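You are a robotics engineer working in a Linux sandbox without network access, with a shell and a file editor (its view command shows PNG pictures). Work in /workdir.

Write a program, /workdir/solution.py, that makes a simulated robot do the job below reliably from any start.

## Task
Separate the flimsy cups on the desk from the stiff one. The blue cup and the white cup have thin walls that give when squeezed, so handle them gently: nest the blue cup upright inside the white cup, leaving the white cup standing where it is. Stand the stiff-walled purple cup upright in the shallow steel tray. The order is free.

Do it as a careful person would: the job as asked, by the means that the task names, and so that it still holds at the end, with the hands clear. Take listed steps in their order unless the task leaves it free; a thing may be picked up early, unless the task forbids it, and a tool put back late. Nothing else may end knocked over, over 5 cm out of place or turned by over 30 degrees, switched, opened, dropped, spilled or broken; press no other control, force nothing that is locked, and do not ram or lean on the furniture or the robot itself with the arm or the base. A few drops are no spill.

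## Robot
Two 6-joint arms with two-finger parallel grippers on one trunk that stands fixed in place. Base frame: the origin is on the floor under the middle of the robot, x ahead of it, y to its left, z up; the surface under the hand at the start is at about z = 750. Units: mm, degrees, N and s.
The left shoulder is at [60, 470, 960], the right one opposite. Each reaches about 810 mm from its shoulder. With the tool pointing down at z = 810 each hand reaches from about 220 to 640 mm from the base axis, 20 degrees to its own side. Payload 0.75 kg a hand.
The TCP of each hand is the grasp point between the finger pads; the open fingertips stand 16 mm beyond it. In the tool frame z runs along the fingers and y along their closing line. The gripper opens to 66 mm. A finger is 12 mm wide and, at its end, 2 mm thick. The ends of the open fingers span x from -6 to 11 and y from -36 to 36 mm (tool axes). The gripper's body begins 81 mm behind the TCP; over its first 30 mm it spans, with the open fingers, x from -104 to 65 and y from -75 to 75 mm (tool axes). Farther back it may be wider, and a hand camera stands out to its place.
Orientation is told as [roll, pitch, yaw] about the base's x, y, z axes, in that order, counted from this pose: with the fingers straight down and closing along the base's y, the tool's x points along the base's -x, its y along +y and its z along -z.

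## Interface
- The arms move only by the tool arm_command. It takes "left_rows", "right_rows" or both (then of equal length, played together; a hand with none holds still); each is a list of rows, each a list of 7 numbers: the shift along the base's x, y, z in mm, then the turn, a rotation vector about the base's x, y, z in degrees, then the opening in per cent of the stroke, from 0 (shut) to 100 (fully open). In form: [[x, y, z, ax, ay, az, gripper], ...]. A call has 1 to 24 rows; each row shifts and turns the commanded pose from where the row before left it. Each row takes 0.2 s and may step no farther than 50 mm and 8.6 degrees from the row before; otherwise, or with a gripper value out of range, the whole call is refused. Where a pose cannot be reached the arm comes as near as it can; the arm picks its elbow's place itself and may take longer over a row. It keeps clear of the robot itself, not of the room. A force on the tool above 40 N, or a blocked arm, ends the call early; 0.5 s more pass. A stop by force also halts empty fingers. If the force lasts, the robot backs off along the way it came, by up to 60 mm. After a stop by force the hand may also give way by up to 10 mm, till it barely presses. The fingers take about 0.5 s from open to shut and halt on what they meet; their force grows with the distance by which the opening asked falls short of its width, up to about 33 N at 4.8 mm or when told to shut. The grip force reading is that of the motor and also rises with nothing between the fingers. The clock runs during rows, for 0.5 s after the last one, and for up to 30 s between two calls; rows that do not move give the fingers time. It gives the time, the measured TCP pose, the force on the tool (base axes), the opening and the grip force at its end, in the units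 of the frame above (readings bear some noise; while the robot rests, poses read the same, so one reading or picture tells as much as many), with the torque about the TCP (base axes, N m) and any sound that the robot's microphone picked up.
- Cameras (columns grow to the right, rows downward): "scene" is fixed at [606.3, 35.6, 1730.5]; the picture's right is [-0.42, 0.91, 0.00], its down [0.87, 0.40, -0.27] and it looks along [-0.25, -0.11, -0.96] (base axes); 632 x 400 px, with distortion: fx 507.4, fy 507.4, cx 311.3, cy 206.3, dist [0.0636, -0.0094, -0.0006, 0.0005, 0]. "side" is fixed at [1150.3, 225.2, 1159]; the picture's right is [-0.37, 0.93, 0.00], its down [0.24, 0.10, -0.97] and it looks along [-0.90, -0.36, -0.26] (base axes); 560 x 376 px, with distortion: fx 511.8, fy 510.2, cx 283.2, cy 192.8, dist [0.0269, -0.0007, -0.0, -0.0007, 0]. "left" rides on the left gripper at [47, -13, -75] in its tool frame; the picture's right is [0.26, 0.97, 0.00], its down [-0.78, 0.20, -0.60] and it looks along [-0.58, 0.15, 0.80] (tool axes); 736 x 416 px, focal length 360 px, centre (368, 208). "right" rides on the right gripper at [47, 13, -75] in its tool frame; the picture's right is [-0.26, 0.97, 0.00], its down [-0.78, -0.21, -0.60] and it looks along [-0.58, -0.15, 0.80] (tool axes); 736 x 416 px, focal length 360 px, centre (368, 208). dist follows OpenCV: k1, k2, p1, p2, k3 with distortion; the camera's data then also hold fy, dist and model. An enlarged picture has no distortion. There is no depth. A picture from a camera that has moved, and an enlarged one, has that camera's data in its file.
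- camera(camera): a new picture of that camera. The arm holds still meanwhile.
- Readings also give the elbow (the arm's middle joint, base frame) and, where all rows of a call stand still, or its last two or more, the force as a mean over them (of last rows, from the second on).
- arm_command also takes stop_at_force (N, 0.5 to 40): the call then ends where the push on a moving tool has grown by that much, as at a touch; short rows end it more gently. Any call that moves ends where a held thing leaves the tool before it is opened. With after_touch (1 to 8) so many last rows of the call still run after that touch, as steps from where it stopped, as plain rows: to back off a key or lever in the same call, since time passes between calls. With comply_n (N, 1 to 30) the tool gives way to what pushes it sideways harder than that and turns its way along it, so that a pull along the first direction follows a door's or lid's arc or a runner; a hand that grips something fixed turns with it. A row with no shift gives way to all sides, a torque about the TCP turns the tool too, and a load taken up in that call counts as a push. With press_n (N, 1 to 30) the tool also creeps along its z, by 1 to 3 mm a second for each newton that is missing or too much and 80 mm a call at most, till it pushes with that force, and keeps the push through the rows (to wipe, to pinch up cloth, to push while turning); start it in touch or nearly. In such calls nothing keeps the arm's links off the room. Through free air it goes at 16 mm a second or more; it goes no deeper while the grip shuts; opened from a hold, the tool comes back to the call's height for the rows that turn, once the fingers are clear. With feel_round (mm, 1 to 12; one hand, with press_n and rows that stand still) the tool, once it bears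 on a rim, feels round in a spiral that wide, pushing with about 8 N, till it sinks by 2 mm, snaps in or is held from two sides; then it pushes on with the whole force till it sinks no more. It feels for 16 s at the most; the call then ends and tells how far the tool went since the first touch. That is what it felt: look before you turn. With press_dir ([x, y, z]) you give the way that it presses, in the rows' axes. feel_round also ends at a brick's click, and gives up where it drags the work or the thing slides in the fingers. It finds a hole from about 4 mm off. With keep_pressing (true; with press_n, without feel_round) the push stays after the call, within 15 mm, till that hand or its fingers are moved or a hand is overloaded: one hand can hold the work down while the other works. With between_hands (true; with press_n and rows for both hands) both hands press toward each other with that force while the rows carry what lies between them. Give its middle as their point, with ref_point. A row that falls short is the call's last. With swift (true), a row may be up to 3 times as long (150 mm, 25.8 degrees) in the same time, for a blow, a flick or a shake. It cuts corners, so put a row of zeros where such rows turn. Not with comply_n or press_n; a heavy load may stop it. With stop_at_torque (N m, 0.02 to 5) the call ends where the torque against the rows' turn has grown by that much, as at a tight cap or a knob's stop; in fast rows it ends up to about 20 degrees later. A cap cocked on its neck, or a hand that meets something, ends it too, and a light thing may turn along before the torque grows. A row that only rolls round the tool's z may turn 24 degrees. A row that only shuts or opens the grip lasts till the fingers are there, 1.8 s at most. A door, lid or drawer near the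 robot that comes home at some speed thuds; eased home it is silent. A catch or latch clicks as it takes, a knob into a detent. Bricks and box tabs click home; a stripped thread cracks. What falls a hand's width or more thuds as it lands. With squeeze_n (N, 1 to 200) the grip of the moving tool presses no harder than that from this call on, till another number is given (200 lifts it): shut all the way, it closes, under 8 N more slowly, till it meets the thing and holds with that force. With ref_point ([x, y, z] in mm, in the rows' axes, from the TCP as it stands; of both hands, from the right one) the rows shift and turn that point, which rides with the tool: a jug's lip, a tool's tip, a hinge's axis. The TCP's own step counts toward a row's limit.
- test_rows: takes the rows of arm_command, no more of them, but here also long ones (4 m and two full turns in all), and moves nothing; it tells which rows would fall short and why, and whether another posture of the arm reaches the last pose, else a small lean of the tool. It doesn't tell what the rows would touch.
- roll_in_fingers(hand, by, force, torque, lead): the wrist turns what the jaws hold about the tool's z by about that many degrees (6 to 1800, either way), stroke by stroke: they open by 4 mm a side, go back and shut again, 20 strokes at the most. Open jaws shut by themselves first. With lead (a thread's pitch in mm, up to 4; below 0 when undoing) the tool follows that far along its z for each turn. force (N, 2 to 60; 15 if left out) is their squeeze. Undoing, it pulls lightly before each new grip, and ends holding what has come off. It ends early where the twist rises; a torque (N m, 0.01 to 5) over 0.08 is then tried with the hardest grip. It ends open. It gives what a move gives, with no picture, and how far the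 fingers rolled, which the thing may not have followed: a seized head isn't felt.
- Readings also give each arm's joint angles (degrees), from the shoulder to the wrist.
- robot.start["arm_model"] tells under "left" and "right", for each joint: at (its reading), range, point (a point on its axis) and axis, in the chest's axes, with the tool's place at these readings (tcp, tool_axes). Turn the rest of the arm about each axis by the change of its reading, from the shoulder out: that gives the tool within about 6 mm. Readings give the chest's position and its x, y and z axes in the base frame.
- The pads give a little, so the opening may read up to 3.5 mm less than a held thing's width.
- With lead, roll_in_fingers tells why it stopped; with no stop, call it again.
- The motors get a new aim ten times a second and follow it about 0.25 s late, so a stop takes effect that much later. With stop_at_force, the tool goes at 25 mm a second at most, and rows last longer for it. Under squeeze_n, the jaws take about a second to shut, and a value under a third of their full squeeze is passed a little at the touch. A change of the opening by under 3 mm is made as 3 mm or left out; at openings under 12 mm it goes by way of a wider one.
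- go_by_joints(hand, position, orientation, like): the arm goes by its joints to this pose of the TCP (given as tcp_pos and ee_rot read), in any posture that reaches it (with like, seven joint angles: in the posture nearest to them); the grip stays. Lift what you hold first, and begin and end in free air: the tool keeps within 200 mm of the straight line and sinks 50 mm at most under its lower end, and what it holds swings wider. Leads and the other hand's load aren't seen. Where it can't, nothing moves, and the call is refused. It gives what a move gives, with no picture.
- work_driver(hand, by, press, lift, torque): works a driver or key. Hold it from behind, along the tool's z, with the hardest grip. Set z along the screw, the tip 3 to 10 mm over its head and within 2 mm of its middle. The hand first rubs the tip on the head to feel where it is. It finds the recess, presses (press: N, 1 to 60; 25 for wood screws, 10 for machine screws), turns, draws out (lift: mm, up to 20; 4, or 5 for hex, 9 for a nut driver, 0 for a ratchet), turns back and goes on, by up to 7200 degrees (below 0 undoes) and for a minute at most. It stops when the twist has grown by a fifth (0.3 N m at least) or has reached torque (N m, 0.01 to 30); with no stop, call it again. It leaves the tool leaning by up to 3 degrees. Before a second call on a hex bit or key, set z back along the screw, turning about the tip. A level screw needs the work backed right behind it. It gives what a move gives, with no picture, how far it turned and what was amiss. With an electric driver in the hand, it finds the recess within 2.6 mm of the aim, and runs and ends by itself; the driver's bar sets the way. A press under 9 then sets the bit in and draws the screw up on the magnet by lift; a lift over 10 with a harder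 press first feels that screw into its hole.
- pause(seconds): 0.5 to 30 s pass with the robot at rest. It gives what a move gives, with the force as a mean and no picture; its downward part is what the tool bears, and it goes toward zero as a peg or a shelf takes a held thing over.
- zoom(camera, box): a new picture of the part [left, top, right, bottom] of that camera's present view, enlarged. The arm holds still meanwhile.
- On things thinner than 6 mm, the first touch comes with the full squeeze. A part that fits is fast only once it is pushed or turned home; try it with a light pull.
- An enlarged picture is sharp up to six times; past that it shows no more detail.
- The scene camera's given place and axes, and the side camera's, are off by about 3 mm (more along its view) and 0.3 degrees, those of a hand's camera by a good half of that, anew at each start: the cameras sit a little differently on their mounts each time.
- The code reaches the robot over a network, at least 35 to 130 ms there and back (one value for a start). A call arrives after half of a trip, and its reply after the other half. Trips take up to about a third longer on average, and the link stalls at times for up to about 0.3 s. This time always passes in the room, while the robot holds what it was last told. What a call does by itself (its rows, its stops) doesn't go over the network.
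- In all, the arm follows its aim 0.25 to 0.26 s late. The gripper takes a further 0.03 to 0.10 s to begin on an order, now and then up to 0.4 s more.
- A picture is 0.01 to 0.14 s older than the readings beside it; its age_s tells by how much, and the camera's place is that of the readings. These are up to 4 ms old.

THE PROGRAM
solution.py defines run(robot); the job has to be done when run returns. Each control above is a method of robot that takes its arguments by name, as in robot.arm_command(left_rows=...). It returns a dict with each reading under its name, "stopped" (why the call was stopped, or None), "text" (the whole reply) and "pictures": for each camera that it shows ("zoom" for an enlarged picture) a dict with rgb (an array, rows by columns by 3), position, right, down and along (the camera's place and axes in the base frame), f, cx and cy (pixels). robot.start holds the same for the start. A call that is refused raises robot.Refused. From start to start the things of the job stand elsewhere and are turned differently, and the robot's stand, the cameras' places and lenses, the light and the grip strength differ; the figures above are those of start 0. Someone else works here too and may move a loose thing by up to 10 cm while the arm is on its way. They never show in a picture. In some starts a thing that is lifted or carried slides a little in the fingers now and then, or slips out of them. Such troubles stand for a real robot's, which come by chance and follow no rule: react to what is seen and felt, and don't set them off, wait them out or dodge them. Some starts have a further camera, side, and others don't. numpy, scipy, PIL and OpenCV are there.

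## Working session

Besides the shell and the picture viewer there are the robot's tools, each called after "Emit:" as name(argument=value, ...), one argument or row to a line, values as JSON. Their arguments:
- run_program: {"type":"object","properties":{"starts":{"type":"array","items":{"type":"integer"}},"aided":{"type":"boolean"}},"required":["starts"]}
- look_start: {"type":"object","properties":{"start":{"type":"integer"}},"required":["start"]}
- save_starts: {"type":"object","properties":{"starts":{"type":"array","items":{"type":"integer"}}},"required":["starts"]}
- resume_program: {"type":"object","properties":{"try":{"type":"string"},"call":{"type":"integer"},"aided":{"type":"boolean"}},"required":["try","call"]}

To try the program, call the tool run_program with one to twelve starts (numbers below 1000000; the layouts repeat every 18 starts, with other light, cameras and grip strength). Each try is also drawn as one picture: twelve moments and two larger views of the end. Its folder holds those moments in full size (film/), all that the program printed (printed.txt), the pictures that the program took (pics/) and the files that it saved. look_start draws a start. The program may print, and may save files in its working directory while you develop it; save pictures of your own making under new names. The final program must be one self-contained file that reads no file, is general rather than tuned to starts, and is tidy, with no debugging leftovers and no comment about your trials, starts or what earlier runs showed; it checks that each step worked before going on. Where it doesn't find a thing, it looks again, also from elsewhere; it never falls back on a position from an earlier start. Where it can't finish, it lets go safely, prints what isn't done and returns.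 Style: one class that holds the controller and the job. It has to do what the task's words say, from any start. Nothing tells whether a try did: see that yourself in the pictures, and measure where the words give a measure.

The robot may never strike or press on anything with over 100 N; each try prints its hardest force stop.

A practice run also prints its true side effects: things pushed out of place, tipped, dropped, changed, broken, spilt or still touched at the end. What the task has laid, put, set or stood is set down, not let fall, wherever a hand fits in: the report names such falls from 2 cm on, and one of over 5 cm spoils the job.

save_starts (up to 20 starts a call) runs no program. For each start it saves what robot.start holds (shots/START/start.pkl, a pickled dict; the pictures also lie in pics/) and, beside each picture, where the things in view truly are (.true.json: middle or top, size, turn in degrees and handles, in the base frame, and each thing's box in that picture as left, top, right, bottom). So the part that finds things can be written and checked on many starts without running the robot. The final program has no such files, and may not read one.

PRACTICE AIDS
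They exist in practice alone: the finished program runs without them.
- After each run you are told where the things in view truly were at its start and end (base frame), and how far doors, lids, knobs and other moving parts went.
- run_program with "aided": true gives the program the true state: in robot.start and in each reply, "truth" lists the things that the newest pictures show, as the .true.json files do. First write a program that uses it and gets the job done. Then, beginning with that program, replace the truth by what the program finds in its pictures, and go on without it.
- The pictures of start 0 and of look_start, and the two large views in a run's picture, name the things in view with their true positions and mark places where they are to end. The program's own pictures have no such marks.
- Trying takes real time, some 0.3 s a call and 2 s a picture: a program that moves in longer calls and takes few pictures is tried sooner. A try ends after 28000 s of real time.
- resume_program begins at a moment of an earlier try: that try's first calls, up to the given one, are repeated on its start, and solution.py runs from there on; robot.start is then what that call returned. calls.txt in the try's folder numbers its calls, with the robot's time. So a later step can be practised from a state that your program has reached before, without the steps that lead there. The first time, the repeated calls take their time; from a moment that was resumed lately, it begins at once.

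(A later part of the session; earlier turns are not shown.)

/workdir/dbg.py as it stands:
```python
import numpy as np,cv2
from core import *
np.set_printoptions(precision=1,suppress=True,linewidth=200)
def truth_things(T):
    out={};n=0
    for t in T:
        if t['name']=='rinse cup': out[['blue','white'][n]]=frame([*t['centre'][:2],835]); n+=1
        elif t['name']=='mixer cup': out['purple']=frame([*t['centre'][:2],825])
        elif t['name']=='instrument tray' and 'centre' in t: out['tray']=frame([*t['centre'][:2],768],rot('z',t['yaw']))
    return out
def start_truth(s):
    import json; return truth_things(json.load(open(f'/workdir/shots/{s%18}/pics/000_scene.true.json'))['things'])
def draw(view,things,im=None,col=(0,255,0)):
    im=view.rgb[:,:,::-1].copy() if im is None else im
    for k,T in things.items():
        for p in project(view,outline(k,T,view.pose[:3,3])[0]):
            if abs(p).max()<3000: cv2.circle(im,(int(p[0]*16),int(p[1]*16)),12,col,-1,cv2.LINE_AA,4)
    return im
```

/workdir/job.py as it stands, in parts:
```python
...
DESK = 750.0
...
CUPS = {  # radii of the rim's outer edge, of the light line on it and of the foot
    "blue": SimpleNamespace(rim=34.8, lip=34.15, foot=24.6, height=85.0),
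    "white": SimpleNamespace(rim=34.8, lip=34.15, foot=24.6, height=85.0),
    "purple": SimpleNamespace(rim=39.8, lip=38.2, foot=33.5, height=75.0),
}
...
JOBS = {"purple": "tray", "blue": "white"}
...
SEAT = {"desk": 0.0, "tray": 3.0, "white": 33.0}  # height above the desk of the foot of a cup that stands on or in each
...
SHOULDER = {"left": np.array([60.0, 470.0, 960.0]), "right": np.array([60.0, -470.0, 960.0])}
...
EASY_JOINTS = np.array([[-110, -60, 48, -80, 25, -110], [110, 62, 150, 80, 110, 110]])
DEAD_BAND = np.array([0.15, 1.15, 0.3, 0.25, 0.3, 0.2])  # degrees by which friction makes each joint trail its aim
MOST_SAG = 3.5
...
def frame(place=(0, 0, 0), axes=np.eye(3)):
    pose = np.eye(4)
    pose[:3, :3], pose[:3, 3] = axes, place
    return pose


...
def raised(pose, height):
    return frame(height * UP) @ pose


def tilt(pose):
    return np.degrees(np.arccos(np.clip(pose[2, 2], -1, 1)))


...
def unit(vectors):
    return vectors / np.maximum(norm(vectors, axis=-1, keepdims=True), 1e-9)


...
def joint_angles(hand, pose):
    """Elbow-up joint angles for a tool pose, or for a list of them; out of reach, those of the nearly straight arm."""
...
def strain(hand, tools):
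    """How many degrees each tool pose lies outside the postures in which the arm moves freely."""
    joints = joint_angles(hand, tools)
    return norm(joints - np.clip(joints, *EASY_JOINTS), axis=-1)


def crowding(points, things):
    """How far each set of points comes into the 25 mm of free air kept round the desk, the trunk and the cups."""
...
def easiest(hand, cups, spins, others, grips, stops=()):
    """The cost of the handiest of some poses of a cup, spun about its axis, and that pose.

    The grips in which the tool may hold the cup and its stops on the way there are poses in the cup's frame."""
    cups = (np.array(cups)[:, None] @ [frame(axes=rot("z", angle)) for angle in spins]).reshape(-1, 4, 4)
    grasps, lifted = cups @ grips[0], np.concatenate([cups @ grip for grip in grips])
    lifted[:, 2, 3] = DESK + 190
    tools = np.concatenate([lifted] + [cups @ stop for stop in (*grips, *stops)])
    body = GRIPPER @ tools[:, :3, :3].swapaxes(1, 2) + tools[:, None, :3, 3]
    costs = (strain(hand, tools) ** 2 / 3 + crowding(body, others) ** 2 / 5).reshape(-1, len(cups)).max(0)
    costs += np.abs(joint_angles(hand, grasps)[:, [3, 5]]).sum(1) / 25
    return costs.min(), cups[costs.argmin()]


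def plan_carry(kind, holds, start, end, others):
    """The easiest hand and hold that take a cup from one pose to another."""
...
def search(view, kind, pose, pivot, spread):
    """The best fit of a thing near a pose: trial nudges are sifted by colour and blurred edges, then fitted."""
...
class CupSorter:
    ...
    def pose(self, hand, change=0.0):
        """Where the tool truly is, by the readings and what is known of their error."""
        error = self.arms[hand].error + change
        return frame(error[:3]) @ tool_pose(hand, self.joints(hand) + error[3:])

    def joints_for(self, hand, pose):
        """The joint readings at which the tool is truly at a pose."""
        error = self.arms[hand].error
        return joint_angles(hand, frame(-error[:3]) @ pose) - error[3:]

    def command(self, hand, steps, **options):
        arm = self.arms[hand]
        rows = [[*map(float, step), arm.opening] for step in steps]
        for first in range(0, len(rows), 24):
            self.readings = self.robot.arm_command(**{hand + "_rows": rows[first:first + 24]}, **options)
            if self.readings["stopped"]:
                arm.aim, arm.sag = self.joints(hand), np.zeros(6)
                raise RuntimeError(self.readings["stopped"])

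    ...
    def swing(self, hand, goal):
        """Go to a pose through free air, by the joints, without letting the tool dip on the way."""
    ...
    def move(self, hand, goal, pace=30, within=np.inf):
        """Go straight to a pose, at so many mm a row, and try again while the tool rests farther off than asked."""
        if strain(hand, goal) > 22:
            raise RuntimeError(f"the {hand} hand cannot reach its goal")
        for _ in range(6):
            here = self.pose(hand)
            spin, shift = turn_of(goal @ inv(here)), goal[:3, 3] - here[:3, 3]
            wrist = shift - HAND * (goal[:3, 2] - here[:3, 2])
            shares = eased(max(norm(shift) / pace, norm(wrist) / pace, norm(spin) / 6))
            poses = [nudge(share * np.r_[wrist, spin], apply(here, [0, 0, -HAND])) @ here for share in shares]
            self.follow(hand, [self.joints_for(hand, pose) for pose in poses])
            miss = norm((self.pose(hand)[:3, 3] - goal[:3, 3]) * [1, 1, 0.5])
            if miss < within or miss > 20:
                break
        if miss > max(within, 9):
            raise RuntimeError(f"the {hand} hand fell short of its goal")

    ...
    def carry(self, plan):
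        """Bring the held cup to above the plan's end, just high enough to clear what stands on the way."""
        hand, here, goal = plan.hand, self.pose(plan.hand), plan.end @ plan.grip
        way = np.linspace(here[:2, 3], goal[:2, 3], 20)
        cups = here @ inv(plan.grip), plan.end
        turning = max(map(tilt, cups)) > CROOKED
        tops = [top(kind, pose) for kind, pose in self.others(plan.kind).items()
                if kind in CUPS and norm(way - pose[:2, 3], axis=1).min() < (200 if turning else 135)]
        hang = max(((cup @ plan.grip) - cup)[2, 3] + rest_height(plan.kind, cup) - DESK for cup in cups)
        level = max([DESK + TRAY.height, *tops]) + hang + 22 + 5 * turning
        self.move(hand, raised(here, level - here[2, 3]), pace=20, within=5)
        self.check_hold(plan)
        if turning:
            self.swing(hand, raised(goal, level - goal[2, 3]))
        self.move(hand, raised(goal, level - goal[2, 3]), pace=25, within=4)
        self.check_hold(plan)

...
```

View /workdir/runs/042_start21611/film.png

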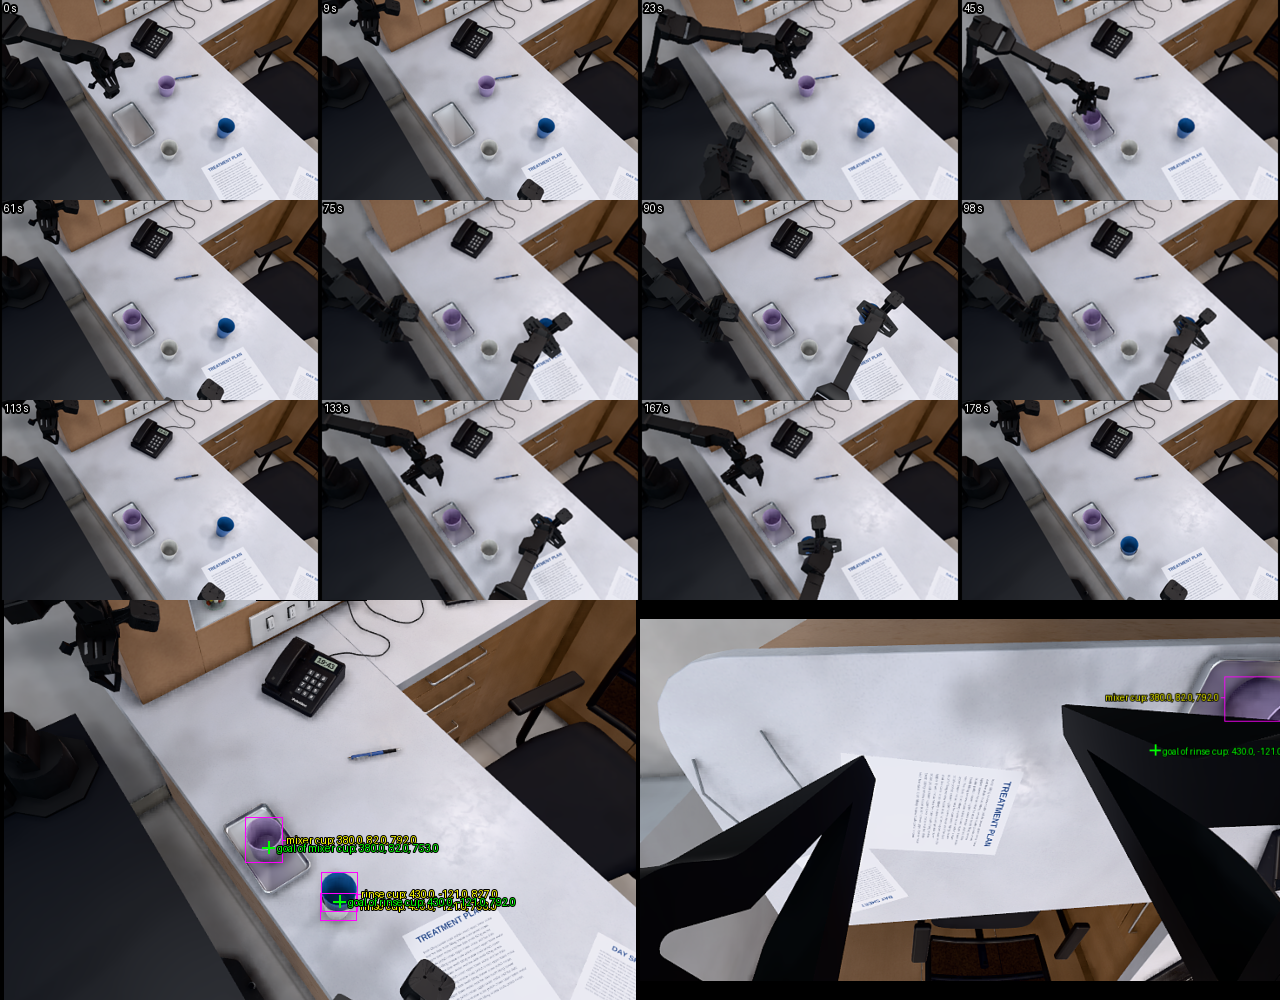

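Emit:
run_program(
  starts=[21611],
  aided=true,
)

```text
start 21611: the program ran to its end; ended at 120 s after 106 calls; force stops 0; side effects: none; picture: runs/043_start21611/film.png
truly, at the start (base frame, mm): rinse cup middle [684.0, -175.0, 793.0], turned -109.0 degrees; rinse cup middle [431.0, -122.0, 793.0], turned 157.0 degrees; mixer cup middle [606.0, 145.0, 788.0], turned -47.0 degrees; instrument tray top [380.0, 82.0, 753.0], turned -90.0 degrees; instrument tray middle [380.0, 82.0, 759.0], turned -90.0 degrees; safety glasses middle [511.0, -674.0, 770.0], turned 112.0 degrees
truly, at the end (base frame, mm): rinse cup middle [432.0, -121.0, 826.0], turned -55.0 degrees; rinse cup middle [432.0, -121.0, 793.0], turned 157.0 degrees; mixer cup middle [378.0, 80.0, 792.0], turned -84.0 degrees; instrument tray top [380.0, 82.0, 753.0], turned -90.0 degrees
truly, parts that move: desk phone zero key slides from 0 (shut) to 2 (open) mm: -0 at the start, -0 to -0 on the way, -0 at the end; desk phone nine key slides from 0 (shut) to 2 (open) mm: -0 at the start, -0 to -0 on the way, -0 at the end
```

```bash
cd /workdir && sed -n '70,90p' runs/042_start21611/calls.txt | tr '\n' '|'; echo; grep -B3 -A3 "jaws r 0" runs/043_start21611/log.txt | sed 's/  */ /g' | cut -c1-170; grep PLAN runs/043_start21611/log.txt | cut -c1-80; cat > solution.py <<'E'
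def run(robot):
    s=robot.start
    print({k:s[k] for k in s if k.startswith('right') or k in('stopped','time')})
E
```

```text
70 78.2 s zoom|71 80.0 s arm_command|72 80.2 s zoom|73 82.0 s arm_command|74 85.2 s arm_command|75 87.8 s arm_command|76 89.0 s arm_command|77 90.2 s arm_command|78 90.2 s camera|79 90.5 s zoom|80 90.8 s camera|81 91.5 s zoom|82 91.8 s camera|83 92.0 s zoom|84 92.5 s camera|85 94.5 s arm_command|86 95.5 s arm_command|87 97.5 s arm_command|88 98.9 s arm_command|89 100.5 s arm_command|90 101.9 s arm_command|
 80.7 f34 c72 blue step [ 1.7 1.3 0.8 -0.3 0.5 0.1] hits 50 share 0.89 mid [ 677. -172.7 792.6] tilt 0.4 
 80.7 cal r ('blue', 0.3) True [-12.9 -7.6 -0.3 -1.3 -0.7 0.9 4.7 -1.5 1.8]
 83.6 move c74 r [ 681.6 -204.4 834.2] err [-0.2 -0.1 -1.8] q [ 26 58 46 -11 42 20] op 26.1 0.1 
 86.2 jaws r 0 6.2 26.2 B[683, -176, 793]t1y-107 
 90.0 move c77 r [ 679. -205.6 942.1] err [ 0.4 2. -6.3] q [ 26 55 32 -10 60 18] op 6.2 25.6 B[683, -175, 901]t1y-106 
 94.8 move c79 r [ 451.3 -135.3 942.1] err [-1.1 0.4 6. ] q [ 34 19 93 27 43 -46] op 6.2 25.9 B[437, -117, 916]t4y-55 
 94.8 f35 c80 white step [-3.2 2.2 3.3 -0. -0. -0. ] hits 97 share 0.69 mid [ 420.6 -118.2 795.9] tilt 0.1 
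   8.4 PLAN purple tray left side -1 lean 21 cost 12 [597.6 145.7 787.5] [ 0. -0
  60.5 PLAN blue white right side 1 lean 36 cost 24 [ 676.3 -173.6  792.6] [-0. 
```

Emit:
resume_program(
  try="042_start21611",
  call=76,
)

```text
start 21611: the program ran to its end; ended at 89 s after 0 calls; force stops 1, the hardest at 40 N; side effects: cup is still touched; picture: runs/044_start21611/film.png
truly, at the start (base frame, mm): rinse cup middle [684.0, -175.0, 793.0], turned -109.0 degrees; rinse cup middle [431.0, -122.0, 793.0], turned 157.0 degrees; mixer cup middle [606.0, 145.0, 788.0], turned -47.0 degrees; instrument tray top [380.0, 82.0, 753.0], turned -90.0 degrees; instrument tray middle [380.0, 82.0, 759.0], turned -90.0 degrees; safety glasses middle [511.0, -674.0, 770.0], turned 112.0 degrees
truly, at the end (base frame, mm): rinse cup middle [681.0, -162.0, 908.0], turned -121.0 degrees; rinse cup middle [431.0, -122.0, 793.0], turned 157.0 degrees; mixer cup middle [380.0, 82.0, 792.0], turned -82.0 degrees; instrument tray top [380.0, 82.0, 753.0], turned -90.0 degrees; treatment plan sheet middle [593.0, -405.0, 750.0], its own corners [[470.0, -538.0, 750.0], [678.0, -566.0, 751.0], [717.0, -272.0, 751.0], [509.0, -244.0, 750.0]], 100% lying open; instrument tray middle [380.0, 82.0, 759.0], turned -90.0 degrees; pen middle [741.0, 150.0, 755.0], turned -23.0 degrees; day sheet middle [780.0, -568.0, 750.0], its own corners [[655.0, -539.0, 750.0], [711.0, -676.0, 750.0], [905.0, -596.0, 750.0], [849.0, -459.0, 750.0]], 100% lying open
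truly, parts that move: desk phone zero key slides from 0 (shut) to 2 (open) mm: -0 at the start, -0 to -0 on the way, -0 at the end; desk phone nine key slides from 0 (shut) to 2 (open) mm: -0 at the start, -0 to -0 on the way, -0 at the end
{'stopped': 'stopped in row 3 (right hand): the force on the tool passed its limit at 40 N (the readings are from after the stop); the commanded pose is now the measured one', 'time': 89.0, 'right_tcp_pos': [686.6, -188.8, 941.2], 'right_ee_rot': [0.9, -35.2, 12.9], 'right_ft_force': [-31.8, -15.4, -5.1], 'right_moment': [0.2, -0.19, 0.09], 'right_opening': 5.1, 'right_grasp_force': 11.1, 'right_joint angles': [26.1, 52.3, 0.0, 36.1, -7.8, 57.2, 15.0], 'right_elbow': [306.0, -350.0, 1095.9], "right joints allow a turn about the tool's z of": [160.0, -190.0]}
```

```bash
cd /workdir && cp job.py solution.py && python - <<'E'
import re,glob
O=[]
for d in sorted(glob.glob('runs/0[234]*/log.txt')):
    if int(d[5:8]) not in (23,29,33,37,38,43): continue
    st=None
    for l in open(d):
        if 'PLAN' in l: st='pre'
        elif re.search('jaws . 0 ',l): st='lift'
        elif 'jaws' in l: st='after'
        m=re.search(r'(move|swing) c\d+ .* q \[(.*?)\]',l)
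        if m:
            O.append((int(m[2].split()[2]),st,d[5:-8].replace('start','')))
            if st=='lift': st='dest'
seen=set()
for o in sorted(O):
    if o[0]<43 and o[1:] not in seen: seen.add(o[1:]); print(o,end=' ')
E
```

```text
Traceback (most recent call last):
  File "<stdin>", line 15, in <module>
TypeError: '<' not supported between instances of 'str' and 'NoneType'
```

```bash
cd /workdir && cat > el.py <<'E'
import re,glob,sys
O=[]
for d in sorted(glob.glob('runs/0[234]*/log.txt')):
    if d[5:8] not in sys.argv[1:]: continue
    st=''
    for l in open(d):
        if 'PLAN' in l: st='pre'
        elif re.search('jaws . 0 ',l): st='lift'
        elif 'jaws' in l: st='after'
        m=re.search(r'(move|swing) c\d+ .* q \[(.*?)\]',l)
        if m:
            O.append((int(m[2].split()[2]),st,d[5:-8].replace('start','')))
            if st=='lift': st='dest'
seen=set()
for o in sorted(O):
    if o[0]<43 and o[1:] not in seen: seen.add(o[1:]); print(*o,end='; ')
E
python el.py 023 029 033 037 038 043
```

```text
23 dest 023_306; 26 after 033_401; 26 dest 033_401; 32 lift 043_21611; 33 after 023_308; 37 after 038_306; 38 after 023_303; 38 dest 023_308; 38 dest 038_306; 40 after 023_306; 40 after 029_306; 40 after 033_404; 40 after 038_401; 41 dest 033_404; 41 lift 023_310; 41 lift 033_402; 41 lift 037_407; 42 lift 029_306; 42 lift 029_310; 
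```

```bash
cd /workdir && python - <<'E'
s=open('job.py').read()
def rep(a,b):
    global s
    assert s.count(a)==1,a
    s=s.replace(a,b)
rep('''    costs = (strain(hand, tools) ** 2 / 3 + crowding(body, others) ** 2 / 5).reshape(-1, len(cups)).max(0)
    costs += np.abs(joint_angles(hand, grasps)[:, [3, 5]]).sum(1) / 25
''','''    stretch = np.maximum(BENT_ELBOW - joint_angles(hand, tools)[:, 2], 0)
    costs = strain(hand, tools) ** 2 / 3 + crowding(body, others) ** 2 / 5 + 0.7 * stretch
    costs = costs.reshape(-1, len(cups)).max(0) + np.abs(joint_angles(hand, grasps)[:, [3, 5]]).sum(1) / 25
''')
rep('''DEAD_BAND =''','''BENT_ELBOW = 58  # in a straighter arm the joints' friction reads as a large force on the tool
DEAD_BAND =''')
open('job.py','w').write(s)
E
cat > t4.py <<'E'
from job import *
from dbg import start_truth
import job,job_v6
for s in range(18):
    T=start_truth(s); o=''
    for k,b in JOBS.items():
        seat=frame([*T[b][:2,3],DESK+SEAT[b]+CUPS[k].height]); o+=' | '+k[0]
        for J in(job_v6,job):
            p=J.plan_carry(k,pinches,T[k],seat,{a:b for a,b in T.items() if a!=k})
            up=[raised(x@p.grip,940-(x@p.grip)[2,3]) for x in(p.start,p.end)]
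            o+=f"  {p.hand[0]}{p.hold.side:+d} {180-tilt(p.grip):.0f} c{p.cost:.0f} e{joint_angles(p.hand,np.array(up))[:,2].min():.0f} w{min(joint_angles(p.hand,x@p.grip)[4] for x in(p.start,p.end)):.0f}"
        T[k]=seat
    print(s,o)
E
python t4.py
```

```text
0  | p  l-1 25 c14 e59 w30  l-1 25 c18 e61 w30 | b  r-1 55 c44 e53 w26  r-1 55 c52 e53 w26
1  | p  l-1 21 c11 e47 w32  l-1 21 c16 e52 w32 | b  r+1 21 c13 e55 w32  r+1 26 c17 e62 w25
2  | p  l-1 11 c6 e58 w53  l-1 11 c6 e58 w53 | b  r+1 21 c12 e57 w28  r+1 26 c18 e63 w27
3  | p  l-1 16 c10 e47 w40  l-1 21 c14 e55 w32 | b  r+1 36 c24 e58 w30  r+1 40 c29 e64 w29
4  | p  l-1 11 c6 e67 w48  l-1 11 c6 e67 w48 | b  l-1 45 c32 e46 w30  l-1 50 c39 e52 w25
5  | p  l-1 45 c32 e58 w28  l-1 45 c36 e58 w28 | b  r+1 55 c53 e48 w27  r+1 55 c65 e48 w27
6  | p  l-1 11 c6 e82 w45  l-1 11 c6 e82 w45 | b  r+1 40 c27 e51 w28  r+1 40 c30 e51 w28
7  | p  l-1 11 c6 e48 w49  l-1 11 c9 e56 w49 | b  r+1 45 c38 e52 w29  r+1 45 c48 e52 w29
8  | p  l-1 11 c8 e54 w55  l-1 21 c12 e65 w39 | b  r+1 45 c33 e59 w29  r+1 45 c36 e59 w29
9  | p  l-1 11 c6 e101 w32  l-1 11 c6 e101 w32 | b  l-1 36 c21 e50 w34  l-1 36 c26 e50 w34
10  | p  l-1 25 c14 e46 w40  l-1 30 c18 e56 w32 | b  r+1 40 c26 e57 w31  r+1 40 c32 e57 w31
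11  | p  l-1 21 c12 e47 w33  l-1 25 c19 e56 w31 | b  r+1 40 c27 e50 w28  r+1 40 c31 e50 w28
12  | p  l-1 11 c6 e54 w38  l-1 11 c6 e58 w38 | b  r+1 31 c197 e25 w44  r+1 36 c224 e25 w33
13  | p  l-1 21 c12 e47 w38  l-1 25 c16 e56 w34 | b  r+1 21 c12 e56 w35  r+1 26 c16 e63 w27
14  | p  l-1 11 c7 e59 w37  l-1 11 c8 e63 w37 | b  r+1 26 c14 e49 w38  r+1 31 c18 e58 w36
15  | p  l-1 21 c11 e48 w34  l-1 25 c16 e57 w36 | b  r+1 45 c34 e52 w29  r+1 50 c41 e58 w25
16  | p  l-1 25 c14 e58 w40  l-1 30 c17 e66 w32 | b  r+1 45 c34 e56 w33  r+1 45 c39 e56 w33
17  | p  l-1 30 c20 e49 w35  l-1 35 c24 e58 w30 | b  r+1 31 c20 e57 w30  r+1 36 c24 e64 w25
```

```bash
cd /workdir && cp job_v6.py job.py && python - <<'E'
s=open('job.py').read()
def rep(a,b):
    global s
    assert s.count(a)==1,a
    s=s.replace(a,b)
rep('''    def command(self, hand, steps, **options):
''','''    def lifted(self, hand, level):
        """The tool's pose at another height, drawn in a little: in a straight arm, friction reads as a great force."""
        here = self.pose(hand)
        rise, inward = level - here[2, 3], unit((SHOULDER[hand] - here[:3, 3]) * [1, 1, 0])
        stretch = EASY_JOINTS[0, 2] - self.joints_for(hand, raised(here, rise))[2]
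        return frame(max(min(1.3 * stretch, rise / 6), 0) * inward) @ raised(here, rise)

    def command(self, hand, steps, **options):
''')
rep("self.move(hand, raised(here, level - here[2, 3]), pace=20, within=5)","self.move(hand, self.lifted(hand, level), pace=20, within=5)")
rep('''            here = self.pose(hand)
            if here[2, 3] < DESK + 170:
                self.swing(hand, raised(here, DESK + 190 - here[2, 3]))
''','''            if self.pose(hand)[2, 3] < DESK + 170:
                self.swing(hand, self.lifted(hand, DESK + 190))
''')
open('job.py','w').write(s)
E
awk 'length>120{print NR": "$0}' job.py; cp dev.py solution.py
```

```text
(no output)
```

Emit:
run_program(
  starts=[21611],
  aided=true,
)

```text
start 21611: the program ran to its end; ended at 125 s after 109 calls; force stops 0; side effects: none; picture: runs/045_start21611/film.png
truly, at the start (base frame, mm): rinse cup middle [684.0, -175.0, 793.0], turned -109.0 degrees; rinse cup middle [431.0, -122.0, 793.0], turned 157.0 degrees; mixer cup middle [606.0, 145.0, 788.0], turned -47.0 degrees; instrument tray top [380.0, 82.0, 753.0], turned -90.0 degrees; instrument tray middle [380.0, 82.0, 759.0], turned -90.0 degrees; safety glasses middle [511.0, -674.0, 770.0], turned 112.0 degrees
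truly, at the end (base frame, mm): rinse cup middle [431.0, -122.0, 826.0], turned -56.0 degrees; rinse cup middle [431.0, -122.0, 793.0], turned 157.0 degrees; mixer cup middle [380.0, 79.0, 792.0], turned -81.0 degrees; instrument tray top [380.0, 82.0, 753.0], turned -90.0 degrees
truly, parts that move: desk phone zero key slides from 0 (shut) to 2 (open) mm: -0 at the start, -0 to -0 on the way, -0 at the end; desk phone nine key slides from 0 (shut) to 2 (open) mm: -0 at the start, -0 to -0 on the way, -0 at the end
```

```bash
cd /workdir && grep -B1 -A2 "jaws r 0" runs/045_start21611/log.txt | sed 's/  */ /g' | cut -c1-170; python el.py 045; cp job.py solution.py; cp job.py job_v7.py
```

```text
 88.8 move c78 r [ 681.4 -204.5 834.2] err [-0.7 0.3 -1.8] q [ 26 58 47 -11 42 21] op 26.1 0.0 
 91.4 jaws r 0 6.2 10.9 B[685, -176, 793]t1y-109 
 94.0 move c80 r [ 663.5 -212.5 941.5] err [-0.8 1.2 -1.2] q [26 47 47 -9 54 19] op 6.2 10.6 B[668, -181, 902]t0y-109 
 98.6 move c82 r [ 451.3 -135.3 941.5] err [-0.5 -0.6 4.3] q [ 34 20 93 28 43 -47] op 6.2 10.7 B[437, -117, 911]t3y-56 
```

```bash
cd /workdir && cmp job.py solution.py && echo same; python -c "print([n%18 for n in (30001,31010,32019,33028,34037,35046,36001,37010,38019,39028,40037,41046)])"
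```

```text
same
[13, 14, 15, 16, 17, 0, 1, 2, 3, 4, 5, 6]
```

Emit:
run_program(
  starts=[30001,31010,32019,33028,34037,35046,36001,37010,38019,39028,40037,41046],
)

```text
start 30001: the program ran to its end; ended at 110 s after 103 calls; force stops 0; side effects: none; picture: runs/046_start30001/film.png
truly, at the start (base frame, mm): rinse cup middle [500.0, -169.0, 793.0], turned -109.0 degrees; rinse cup middle [616.0, -199.0, 793.0], turned 80.0 degrees; mixer cup middle [645.0, 230.0, 788.0], turned -127.0 degrees; instrument tray top [452.0, 71.0, 753.0], turned 109.0 degrees; instrument tray middle [452.0, 71.0, 759.0], turned 109.0 degrees
truly, at the end (base frame, mm): rinse cup middle [615.0, -198.0, 826.0], turned -132.0 degrees; rinse cup middle [615.0, -198.0, 793.0], turned 79.0 degrees; mixer cup middle [453.0, 71.0, 792.0], turned -160.0 degrees; instrument tray top [452.0, 71.0, 753.0], turned 109.0 degrees
truly, parts that move: desk phone zero key slides from 0 (shut) to 2 (open) mm: -0 at the start, -0 to -0 on the way, -0 at the end; desk phone nine key slides from 0 (shut) to 2 (open) mm: -0 at the start, -0 to -0 on the way, -0 at the end; cove light switch turns from -9 (shut) to 9 (open) degrees: 9 at the start, 9 to 9 on the way, 9 at the end; wall spot switch turns from -9 (shut) to 9 (open) degrees: 9 at the start, 9 to 9 on the way, 9 at the end

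start 31010: the program ran to its end; ended at 117 s after 109 calls; force stops 0; side effects: none; picture: runs/046_start31010/film.png
truly, at the start (base frame, mm): rinse cup middle [628.0, -171.0, 793.0], turned -115.0 degrees; rinse cup middle [521.0, -154.0, 793.0], turned -114.0 degrees; mixer cup middle [411.0, 229.0, 788.0], turned -114.0 degrees; instrument tray top [383.0, -8.0, 753.0], turned -88.0 degrees; instrument tray middle [383.0, -8.0, 759.0], turned -88.0 degrees
truly, at the end (base frame, mm): rinse cup middle [522.0, -152.0, 827.0], turned -96.0 degrees; rinse cup middle [522.0, -152.0, 793.0], turned -107.0 degrees; mixer cup middle [383.0, -7.0, 792.0], turned -137.0 degrees; instrument tray top [383.0, -8.0, 753.0], turned -88.0 degrees
truly, parts that move: desk phone zero key slides from 0 (shut) to 2 (open) mm: -0 at the start, -0 to -0 on the way, -0 at the end; desk phone nine key slides from 0 (shut) to 2 (open) mm: -0 at the start, -0 to -0 on the way, -0 at the end; cove light switch turns from -9 (shut) to 9 (open) degrees: 9 at the start, 9 to 9 on the way, 9 at the end

start 32019: the program ran to its end; ended at 130 s after 114 calls; force stops 0; side effects: none; picture: runs/046_start32019/film.png
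truly, at the start (base frame, mm): rinse cup middle [616.0, -133.0, 793.0], turned -177.0 degrees; rinse cup middle [608.0, -29.0, 793.0], turned -64.0 degrees; mixer cup middle [598.0, 145.0, 788.0], turned -90.0 degrees; instrument tray top [422.0, 87.0, 753.0], turned -142.0 degrees; instrument tray middle [422.0, 87.0, 759.0], turned -142.0 degrees; safety glasses middle [493.0, -688.0, 770.0], turned 111.0 degrees
truly, at the end (base frame, mm): rinse cup middle [610.0, -28.0, 827.0], turned 139.0 degrees; rinse cup middle [610.0, -28.0, 793.0], turned -64.0 degrees; mixer cup middle [423.0, 87.0, 792.0], turned -102.0 degrees; instrument tray top [422.0, 87.0, 753.0], turned -142.0 degrees
truly, parts that move: desk phone zero key slides from 0 (shut) to 2 (open) mm: -0 at the start, -0 to -0 on the way, -0 at the end; desk phone nine key slides from 0 (shut) to 2 (open) mm: -0 at the start, -0 to -0 on the way, -0 at the end

start 33028: the program ran to its end; ended at 118 s after 102 calls; force stops 0; side effects: none; picture: runs/046_start33028/film.png
truly, at the start (base frame, mm): rinse cup middle [436.0, -236.0, 793.0], turned 135.0 degrees; rinse cup middle [651.0, -111.0, 793.0], turned 48.0 degrees; mixer cup middle [574.0, 147.0, 788.0], turned 25.0 degrees; instrument tray top [380.0, -66.0, 753.0], turned 88.0 degrees; instrument tray middle [380.0, -66.0, 759.0], turned 88.0 degrees
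truly, at the end (base frame, mm): rinse cup middle [653.0, -112.0, 825.0], turned 58.0 degrees; rinse cup middle [653.0, -112.0, 793.0], turned 49.0 degrees; mixer cup middle [383.0, -65.0, 792.0], turned 1.0 degrees; instrument tray top [380.0, -66.0, 753.0], turned 88.0 degrees
truly, parts that move: desk phone zero key slides from 0 (shut) to 2 (open) mm: -0 at the start, -0 to -0 on the way, -0 at the end; desk phone nine key slides from 0 (shut) to 2 (open) mm: -0 at the start, -0 to -0 on the way, -0 at the end; cove light switch turns from -9 (shut) to 9 (open) degrees: 9 at the start, 9 to 9 on the way, 9 at the end; wall spot switch turns from -9 (shut) to 9 (open) degrees: 9 at the start, 9 to 9 on the way, 9 at the end

start 34037: the program ran to its end; ended at 117 s after 108 calls; force stops 0; side effects: none; picture: runs/046_start34037/film.png
truly, at the start (base frame, mm): rinse cup middle [497.0, -181.0, 793.0], turned 129.0 degrees; rinse cup middle [657.0, -216.0, 793.0], turned 82.0 degrees; mixer cup middle [629.0, 135.0, 788.0], turned -155.0 degrees; instrument tray top [386.0, 93.0, 753.0], turned -157.0 degrees; instrument tray middle [386.0, 93.0, 759.0], turned -157.0 degrees; treatment plan sheet middle [525.0, -513.0, 750.0], its own corners [[389.0, -634.0, 750.0], [594.0, -681.0, 751.0], [661.0, -392.0, 751.0], [456.0, -345.0, 750.0]], 100% lying open
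truly, at the end (base frame, mm): rinse cup middle [658.0, -216.0, 825.0], turned 91.0 degrees; rinse cup middle [658.0, -216.0, 793.0], turned 82.0 degrees; mixer cup middle [386.0, 93.0, 792.0], turned 137.0 degrees; instrument tray top [386.0, 93.0, 753.0], turned -157.0 degrees; sweet jar middle [643.0, 567.0, 936.0], turned -93.0 degrees
truly, parts that move: desk phone zero key slides from 0 (shut) to 2 (open) mm: -0 at the start, -0 to -0 on the way, -0 at the end; desk phone nine key slides from 0 (shut) to 2 (open) mm: -0 at the start, -0 to -0 on the way, -0 at the end; cove light switch turns from -9 (shut) to 9 (open) degrees: 9 at the start, 9 to 9 on the way, 9 at the end; wall spot switch turns from -9 (shut) to 9 (open) degrees: 9 at the start, 9 to 9 on the way, 9 at the end; shelf light switch turns from -9 (shut) to 9 (open) degrees: 9 at the start, 9 to 9 on the way, 9 at the end

start 35046: the program ran to its end; ended at 121 s after 105 calls; force stops 0; side effects: none; picture: runs/046_start35046/film.png
truly, at the start (base frame, mm): rinse cup middle [615.0, -190.0, 793.0], turned -94.0 degrees; rinse cup middle [660.0, -66.0, 793.0], turned -11.0 degrees; mixer cup middle [506.0, 150.0, 788.0], turned -122.0 degrees; instrument tray top [376.0, -67.0, 753.0], turned 92.0 degrees; safety glasses middle [428.0, -711.0, 770.0], turned 107.0 degrees; instrument tray middle [376.0, -67.0, 759.0], turned 92.0 degrees
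truly, at the end (base frame, mm): rinse cup middle [659.0, -66.0, 826.0], turned -18.0 degrees; rinse cup middle [659.0, -65.0, 793.0], turned -10.0 degrees; mixer cup middle [380.0, -67.0, 792.0], turned -116.0 degrees; instrument tray top [376.0, -67.0, 753.0], turned 92.0 degrees; treatment plan sheet middle [532.0, -451.0, 750.0], its own corners [[398.0, -573.0, 750.0], [602.0, -618.0, 751.0], [667.0, -329.0, 751.0], [462.0, -283.0, 750.0]], 100% lying open
truly, parts that move: desk phone zero key slides from 0 (shut) to 2 (open) mm: -0 at the start, -0 to -0 on the way, -0 at the end; desk phone nine key slides from 0 (shut) to 2 (open) mm: -0 at the start, -0 to -0 on the way, -0 at the end

start 36001: the program ran to its end; ended at 104 s after 102 calls; force stops 0; side effects: none; picture: runs/046_start36001/film.png
truly, at the start (base frame, mm): rinse cup middle [487.0, -184.0, 793.0], turned -101.0 degrees; rinse cup middle [503.0, -33.0, 793.0], turned 30.0 degrees; mixer cup middle [549.0, 83.0, 788.0], turned -4.0 degrees; instrument tray top [358.0, 65.0, 753.0], turned 95.0 degrees; instrument tray middle [358.0, 65.0, 759.0], turned 95.0 degrees
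truly, at the end (base frame, mm): rinse cup middle [503.0, -33.0, 826.0], turned -113.0 degrees; rinse cup middle [503.0, -33.0, 793.0], turned 30.0 degrees; mixer cup middle [357.0, 64.0, 792.0], turned -46.0 degrees; instrument tray top [358.0, 65.0, 753.0], turned 95.0 degrees; sweet jar middle [622.0, 588.0, 936.0], turned -91.0 degrees
truly, parts that move: desk phone zero key slides from 0 (shut) to 2 (open) mm: -0 at the start, -0 to -0 on the way, -0 at the end; desk phone nine key slides from 0 (shut) to 2 (open) mm: -0 at the start, -0 to -0 on the way, -0 at the end

start 37010: the program ran to its end; ended at 108 s after 102 calls; force stops 0; side effects: none; picture: runs/046_start37010/film.png
truly, at the start (base frame, mm): rinse cup middle [477.0, -280.0, 793.0], turned -115.0 degrees; rinse cup middle [566.0, -113.0, 793.0], turned 23.0 degrees; mixer cup middle [552.0, 179.0, 788.0], turned 161.0 degrees; instrument tray top [382.0, 38.0, 753.0], turned -88.0 degrees; instrument tray middle [382.0, 38.0, 759.0], turned -88.0 degrees
truly, at the end (base frame, mm): rinse cup middle [566.0, -113.0, 826.0], turned -107.0 degrees; rinse cup middle [566.0, -113.0, 793.0], turned 26.0 degrees; mixer cup middle [381.0, 36.0, 792.0], turned 134.0 degrees; instrument tray top [382.0, 38.0, 753.0], turned -88.0 degrees
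truly, parts that move: desk phone zero key slides from 0 (shut) to 2 (open) mm: -0 at the start, -0 to -0 on the way, -0 at the end; desk phone nine key slides from 0 (shut) to 2 (open) mm: -0 at the start, -0 to -0 on the way, -0 at the end

start 38019: the program ran to its end; ended at 109 s after 105 calls; force stops 0; side effects: none; picture: runs/046_start38019/film.png
truly, at the start (base frame, mm): rinse cup middle [446.0, -144.0, 793.0], turned 85.0 degrees; rinse cup middle [580.0, -59.0, 793.0], turned 80.0 degrees; mixer cup middle [559.0, 100.0, 788.0], turned -107.0 degrees; instrument tray top [357.0, 59.0, 753.0], turned 81.0 degrees; instrument tray middle [357.0, 59.0, 759.0], turned 81.0 degrees
truly, at the end (base frame, mm): rinse cup middle [581.0, -58.0, 828.0], turned 65.0 degrees; rinse cup middle [581.0, -59.0, 793.0], turned 81.0 degrees; mixer cup middle [357.0, 59.0, 792.0], turned -152.0 degrees; instrument tray top [357.0, 59.0, 753.0], turned 81.0 degrees
truly, parts that move: desk phone zero key slides from 0 (shut) to 2 (open) mm: -0 at the start, -0 to -0 on the way, -0 at the end; desk phone nine key slides from 0 (shut) to 2 (open) mm: -0 at the start, -0 to -0 on the way, -0 at the end

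start 39028: the program ran to its end; ended at 121 s after 112 calls; force stops 0; side effects: none; picture: runs/046_start39028/film.png
truly, at the start (base frame, mm): rinse cup middle [469.0, -115.0, 793.0], turned 21.0 degrees; rinse cup middle [631.0, 109.0, 793.0], turned 11.0 degrees; mixer cup middle [526.0, 254.0, 788.0], turned 159.0 degrees; instrument tray top [427.0, 76.0, 753.0], turned -84.0 degrees; instrument tray middle [427.0, 76.0, 759.0], turned -84.0 degrees
truly, at the end (base frame, mm): rinse cup middle [631.0, 108.0, 826.0], turned 36.0 degrees; rinse cup middle [631.0, 108.0, 793.0], turned 7.0 degrees; mixer cup middle [427.0, 76.0, 792.0], turned 150.0 degrees; instrument tray top [427.0, 76.0, 753.0], turned -84.0 degrees
truly, parts that move: desk phone zero key slides from 0 (shut) to 2 (open) mm: -0 at the start, -0 to -0 on the way, -0 at the end; desk phone nine key slides from 0 (shut) to 2 (open) mm: -0 at the start, -0 to -0 on the way, -0 at the end

start 40037: the program ran to its end; ended at 118 s after 107 calls; force stops 0; side effects: none; picture: runs/046_start40037/film.png
truly, at the start (base frame, mm): rinse cup middle [609.0, -150.0, 793.0], turned 35.0 degrees; rinse cup middle [716.0, -148.0, 793.0], turned -15.0 degrees; mixer cup middle [655.0, 247.0, 788.0], turned 6.0 degrees; instrument tray top [572.0, 7.0, 753.0], turned -21.0 degrees; instrument tray middle [572.0, 7.0, 759.0], turned -21.0 degrees
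truly, at the end (base frame, mm): rinse cup middle [718.0, -150.0, 827.0], turned -28.0 degrees; rinse cup middle [718.0, -150.0, 793.0], turned -17.0 degrees; mixer cup middle [573.0, 6.0, 792.0], turned 15.0 degrees; instrument tray top [572.0, 7.0, 753.0], turned -21.0 degrees
truly, parts that move: desk phone nine key slides from 0 (shut) to 2 (open) mm: -0 at the start, -0 to -0 on the way, -0 at the end; wall spot switch turns from -9 (shut) to 9 (open) degrees: 9 at the start, 9 to 9 on the way, 9 at the end; desk phone zero key slides from 0 (shut) to 2 (open) mm: -0 at the start, -0 to -0 on the way, -0 at the end

start 41046: the program ran to its end; ended at 119 s after 110 calls; force stops 0; side effects: none; picture: runs/046_start41046/film.png
truly, at the start (base frame, mm): rinse cup middle [673.0, -156.0, 793.0], turned 163.0 degrees; rinse cup middle [519.0, -176.0, 793.0], turned -83.0 degrees; mixer cup middle [514.0, 263.0, 788.0], turned -102.0 degrees; instrument tray top [357.0, 90.0, 753.0], turned -76.0 degrees; instrument tray middle [357.0, 90.0, 759.0], turned -76.0 degrees; treatment plan sheet middle [606.0, -451.0, 750.0], its own corners [[486.0, -587.0, 750.0], [695.0, -610.0, 751.0], [727.0, -315.0, 751.0], [518.0, -292.0, 750.0]], 100% lying open
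truly, at the end (base frame, mm): rinse cup middle [519.0, -176.0, 826.0], turned -162.0 degrees; rinse cup middle [519.0, -176.0, 793.0], turned -83.0 degrees; mixer cup middle [354.0, 90.0, 792.0], turned -129.0 degrees; instrument tray top [357.0, 90.0, 753.0], turned -76.0 degrees; sweet jar middle [595.0, 636.0, 936.0], turned -86.0 degrees
truly, parts that move: desk phone zero key slides from 0 (shut) to 2 (open) mm: -0 at the start, -0 to -0 on the way, -0 at the end; desk phone nine key slides from 0 (shut) to 2 (open) mm: -0 at the start, -0 to -0 on the way, -0 at the end; cove light switch turns from -9 (shut) to 9 (open) degrees: 9 at the start, 9 to 9 on the way, 9 at the end; wall spot switch turns from -9 (shut) to 9 (open) degrees: 9 at the start, 9 to 9 on the way, 9 at the end; shelf light switch turns from -9 (shut) to 9 (open) degrees: 9 at the start, 9 to 9 on the way, 9 at the end
```

```bash
cd /workdir; python -c "print([n%18 for n in (42001,43010,44019,45028,46037,47046)])"
```

```text
[7, 8, 9, 10, 11, 12]
```

Emit:
run_program(
  starts=[42001,43010,44019,45028,46037,47046],
)

```text
start 42001: the program ran to its end; ended at 118 s after 106 calls; force stops 0; side effects: none; picture: runs/047_start42001/film.png
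truly, at the start (base frame, mm): rinse cup middle [445.0, -240.0, 793.0], turned -2.0 degrees; rinse cup middle [626.0, -52.0, 793.0], turned -147.0 degrees; mixer cup middle [561.0, 153.0, 788.0], turned -143.0 degrees; instrument tray top [361.0, 49.0, 753.0], turned 165.0 degrees; instrument tray middle [361.0, 49.0, 759.0], turned 165.0 degrees
truly, at the end (base frame, mm): rinse cup middle [626.0, -52.0, 827.0], turned -58.0 degrees; rinse cup middle [626.0, -52.0, 793.0], turned -143.0 degrees; mixer cup middle [365.0, 49.0, 792.0], turned 172.0 degrees; instrument tray top [361.0, 49.0, 753.0], turned 165.0 degrees; sweet jar middle [589.0, 624.0, 936.0], turned -88.0 degrees
truly, parts that move: desk phone zero key slides from 0 (shut) to 2 (open) mm: -0 at the start, -0 to -0 on the way, -0 at the end; desk phone nine key slides from 0 (shut) to 2 (open) mm: -0 at the start, -0 to -0 on the way, -0 at the end; cove light switch turns from -9 (shut) to 9 (open) degrees: 9 at the start, 9 to 9 on the way, 9 at the end

start 43010: the program ran to its end; ended at 112 s after 106 calls; force stops 0; side effects: none; picture: runs/047_start43010/film.png
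truly, at the start (base frame, mm): rinse cup middle [451.0, -209.0, 793.0], turned -42.0 degrees; rinse cup middle [675.0, -163.0, 793.0], turned -95.0 degrees; mixer cup middle [561.0, 223.0, 788.0], turned -28.0 degrees; instrument tray top [512.0, 79.0, 753.0], turned 179.0 degrees; instrument tray middle [512.0, 79.0, 759.0], turned 179.0 degrees
truly, at the end (base frame, mm): rinse cup middle [675.0, -166.0, 826.0], turned -155.0 degrees; rinse cup middle [675.0, -166.0, 793.0], turned -92.0 degrees; mixer cup middle [511.0, 78.0, 792.0], turned -2.0 degrees; instrument tray top [512.0, 79.0, 753.0], turned 179.0 degrees
truly, parts that move: desk phone zero key slides from 0 (shut) to 2 (open) mm: -0 at the start, -0 to -0 on the way, -0 at the end; desk phone nine key slides from 0 (shut) to 2 (open) mm: -0 at the start, -0 to -0 on the way, -0 at the end; cove light switch turns from -9 (shut) to 9 (open) degrees: 9 at the start, 9 to 9 on the way, 9 at the end; wall spot switch turns from -9 (shut) to 9 (open) degrees: 9 at the start, 9 to 9 on the way, 9 at the end

start 44019: the program ran to its end; ended at 115 s after 105 calls; force stops 0; side effects: none; picture: runs/047_start44019/film.png
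truly, at the start (base frame, mm): rinse cup middle [560.0, 18.0, 793.0], turned 7.0 degrees; rinse cup middle [576.0, 162.0, 793.0], turned 3.0 degrees; mixer cup middle [412.0, 391.0, 788.0], turned -175.0 degrees; instrument tray top [351.0, 142.0, 753.0], turned 85.0 degrees; safety glasses middle [508.0, -632.0, 770.0], turned 113.0 degrees; treatment plan sheet middle [587.0, -363.0, 750.0], its own corners [[465.0, -497.0, 750.0], [673.0, -523.0, 751.0], [710.0, -228.0, 751.0], [501.0, -202.0, 750.0]], 100% lying open; sweet jar middle [591.0, 724.0, 936.0], turned -87.0 degrees; instrument tray middle [351.0, 142.0, 759.0], turned 85.0 degrees
truly, at the end (base frame, mm): rinse cup middle [577.0, 162.0, 825.0], turned 3.0 degrees; rinse cup middle [577.0, 162.0, 793.0], turned 3.0 degrees; mixer cup middle [352.0, 142.0, 792.0], turned 150.0 degrees; instrument tray top [351.0, 142.0, 753.0], turned 85.0 degrees; instrument tray middle [351.0, 142.0, 759.0], turned 85.0 degrees
truly, parts that move: desk phone zero key slides from 0 (shut) to 2 (open) mm: -0 at the start, -0 to -0 on the way, -0 at the end; desk phone nine key slides from 0 (shut) to 2 (open) mm: -0 at the start, -0 to -0 on the way, -0 at the end; cove light switch turns from -9 (shut) to 9 (open) degrees: 9 at the start, 9 to 9 on the way, 9 at the end; wall spot switch turns from -9 (shut) to 9 (open) degrees: 9 at the start, 9 to 9 on the way, 9 at the end

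start 45028: the program ran to its end; ended at 120 s after 110 calls; force stops 0; side effects: none; picture: runs/047_start45028/film.png
truly, at the start (base frame, mm): rinse cup middle [599.0, -180.0, 793.0], turned -79.0 degrees; rinse cup middle [611.0, -73.0, 793.0], turned 109.0 degrees; mixer cup middle [571.0, 81.0, 788.0], turned 33.0 degrees; instrument tray top [413.0, -37.0, 753.0], turned 106.0 degrees; instrument tray middle [413.0, -37.0, 759.0], turned 106.0 degrees
truly, at the end (base frame, mm): rinse cup middle [612.0, -72.0, 826.0], turned -111.0 degrees; rinse cup middle [612.0, -72.0, 793.0], turned 108.0 degrees; mixer cup middle [415.0, -37.0, 792.0], turned 8.0 degrees; instrument tray top [413.0, -37.0, 753.0], turned 106.0 degrees
truly, parts that move: desk phone zero key slides from 0 (shut) to 2 (open) mm: -0 at the start, -0 to -0 on the way, -0 at the end; desk phone nine key slides from 0 (shut) to 2 (open) mm: -0 at the start, -0 to -0 on the way, -0 at the end

start 46037: the program ran to its end; ended at 129 s after 109 calls; force stops 0; side effects: none; picture: runs/047_start46037/film.png
truly, at the start (base frame, mm): rinse cup middle [684.0, -175.0, 793.0], turned -109.0 degrees; rinse cup middle [431.0, -122.0, 793.0], turned 157.0 degrees; mixer cup middle [606.0, 145.0, 788.0], turned -47.0 degrees; instrument tray top [380.0, 82.0, 753.0], turned -90.0 degrees; instrument tray middle [380.0, 82.0, 759.0], turned -90.0 degrees; safety glasses middle [511.0, -674.0, 770.0], turned 112.0 degrees
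truly, at the end (base frame, mm): rinse cup middle [431.0, -123.0, 826.0], turned -118.0 degrees; rinse cup middle [431.0, -123.0, 793.0], turned 160.0 degrees; mixer cup middle [389.0, 85.0, 792.0], turned -83.0 degrees; instrument tray top [380.0, 82.0, 753.0], turned -90.0 degrees
truly, parts that move: desk phone zero key slides from 0 (shut) to 2 (open) mm: -0 at the start, -0 to -0 on the way, -0 at the end; desk phone nine key slides from 0 (shut) to 2 (open) mm: -0 at the start, -0 to -0 on the way, -0 at the end

start 47046: the program ran to its end; ended at 180 s after 158 calls; force stops 0; side effects: none; picture: runs/047_start47046/film.png
truly, at the start (base frame, mm): rinse cup middle [628.0, -115.0, 793.0], turned 119.0 degrees; rinse cup middle [671.0, 122.0, 793.0], turned -122.0 degrees; mixer cup middle [621.0, 321.0, 788.0], turned -64.0 degrees; instrument tray top [433.0, 270.0, 753.0], turned -105.0 degrees; safety glasses middle [491.0, -703.0, 770.0], turned 107.0 degrees; instrument tray middle [433.0, 270.0, 759.0], turned -105.0 degrees; treatment plan sheet middle [597.0, -443.0, 750.0], its own corners [[461.0, -564.0, 750.0], [666.0, -611.0, 751.0], [732.0, -321.0, 751.0], [527.0, -275.0, 750.0]], 100% lying open
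truly, at the end (base frame, mm): rinse cup middle [670.0, 123.0, 827.0], turned -107.0 degrees; rinse cup middle [670.0, 123.0, 793.0], turned -120.0 degrees; mixer cup middle [438.0, 270.0, 792.0], turned -63.0 degrees; instrument tray top [434.0, 270.0, 753.0], turned -105.0 degrees; instrument tray middle [434.0, 270.0, 759.0], turned -105.0 degrees
truly, parts that move: desk phone zero key slides from 0 (shut) to 2 (open) mm: -0 at the start, -0 to -0 on the way, -0 at the end; desk phone nine key slides from 0 (shut) to 2 (open) mm: -0 at the start, -0 to -0 on the way, -0 at the end; cove light switch turns from -9 (shut) to 9 (open) degrees: 9 at the start, 9 to 9 on the way, 9 at the end; wall spot switch turns from -9 (shut) to 9 (open) degrees: 9 at the start, 9 to 9 on the way, 9 at the end; shelf light switch turns from -9 (shut) to 9 (open) degrees: 9 at the start, 9 to 9 on the way, 9 at the end
```

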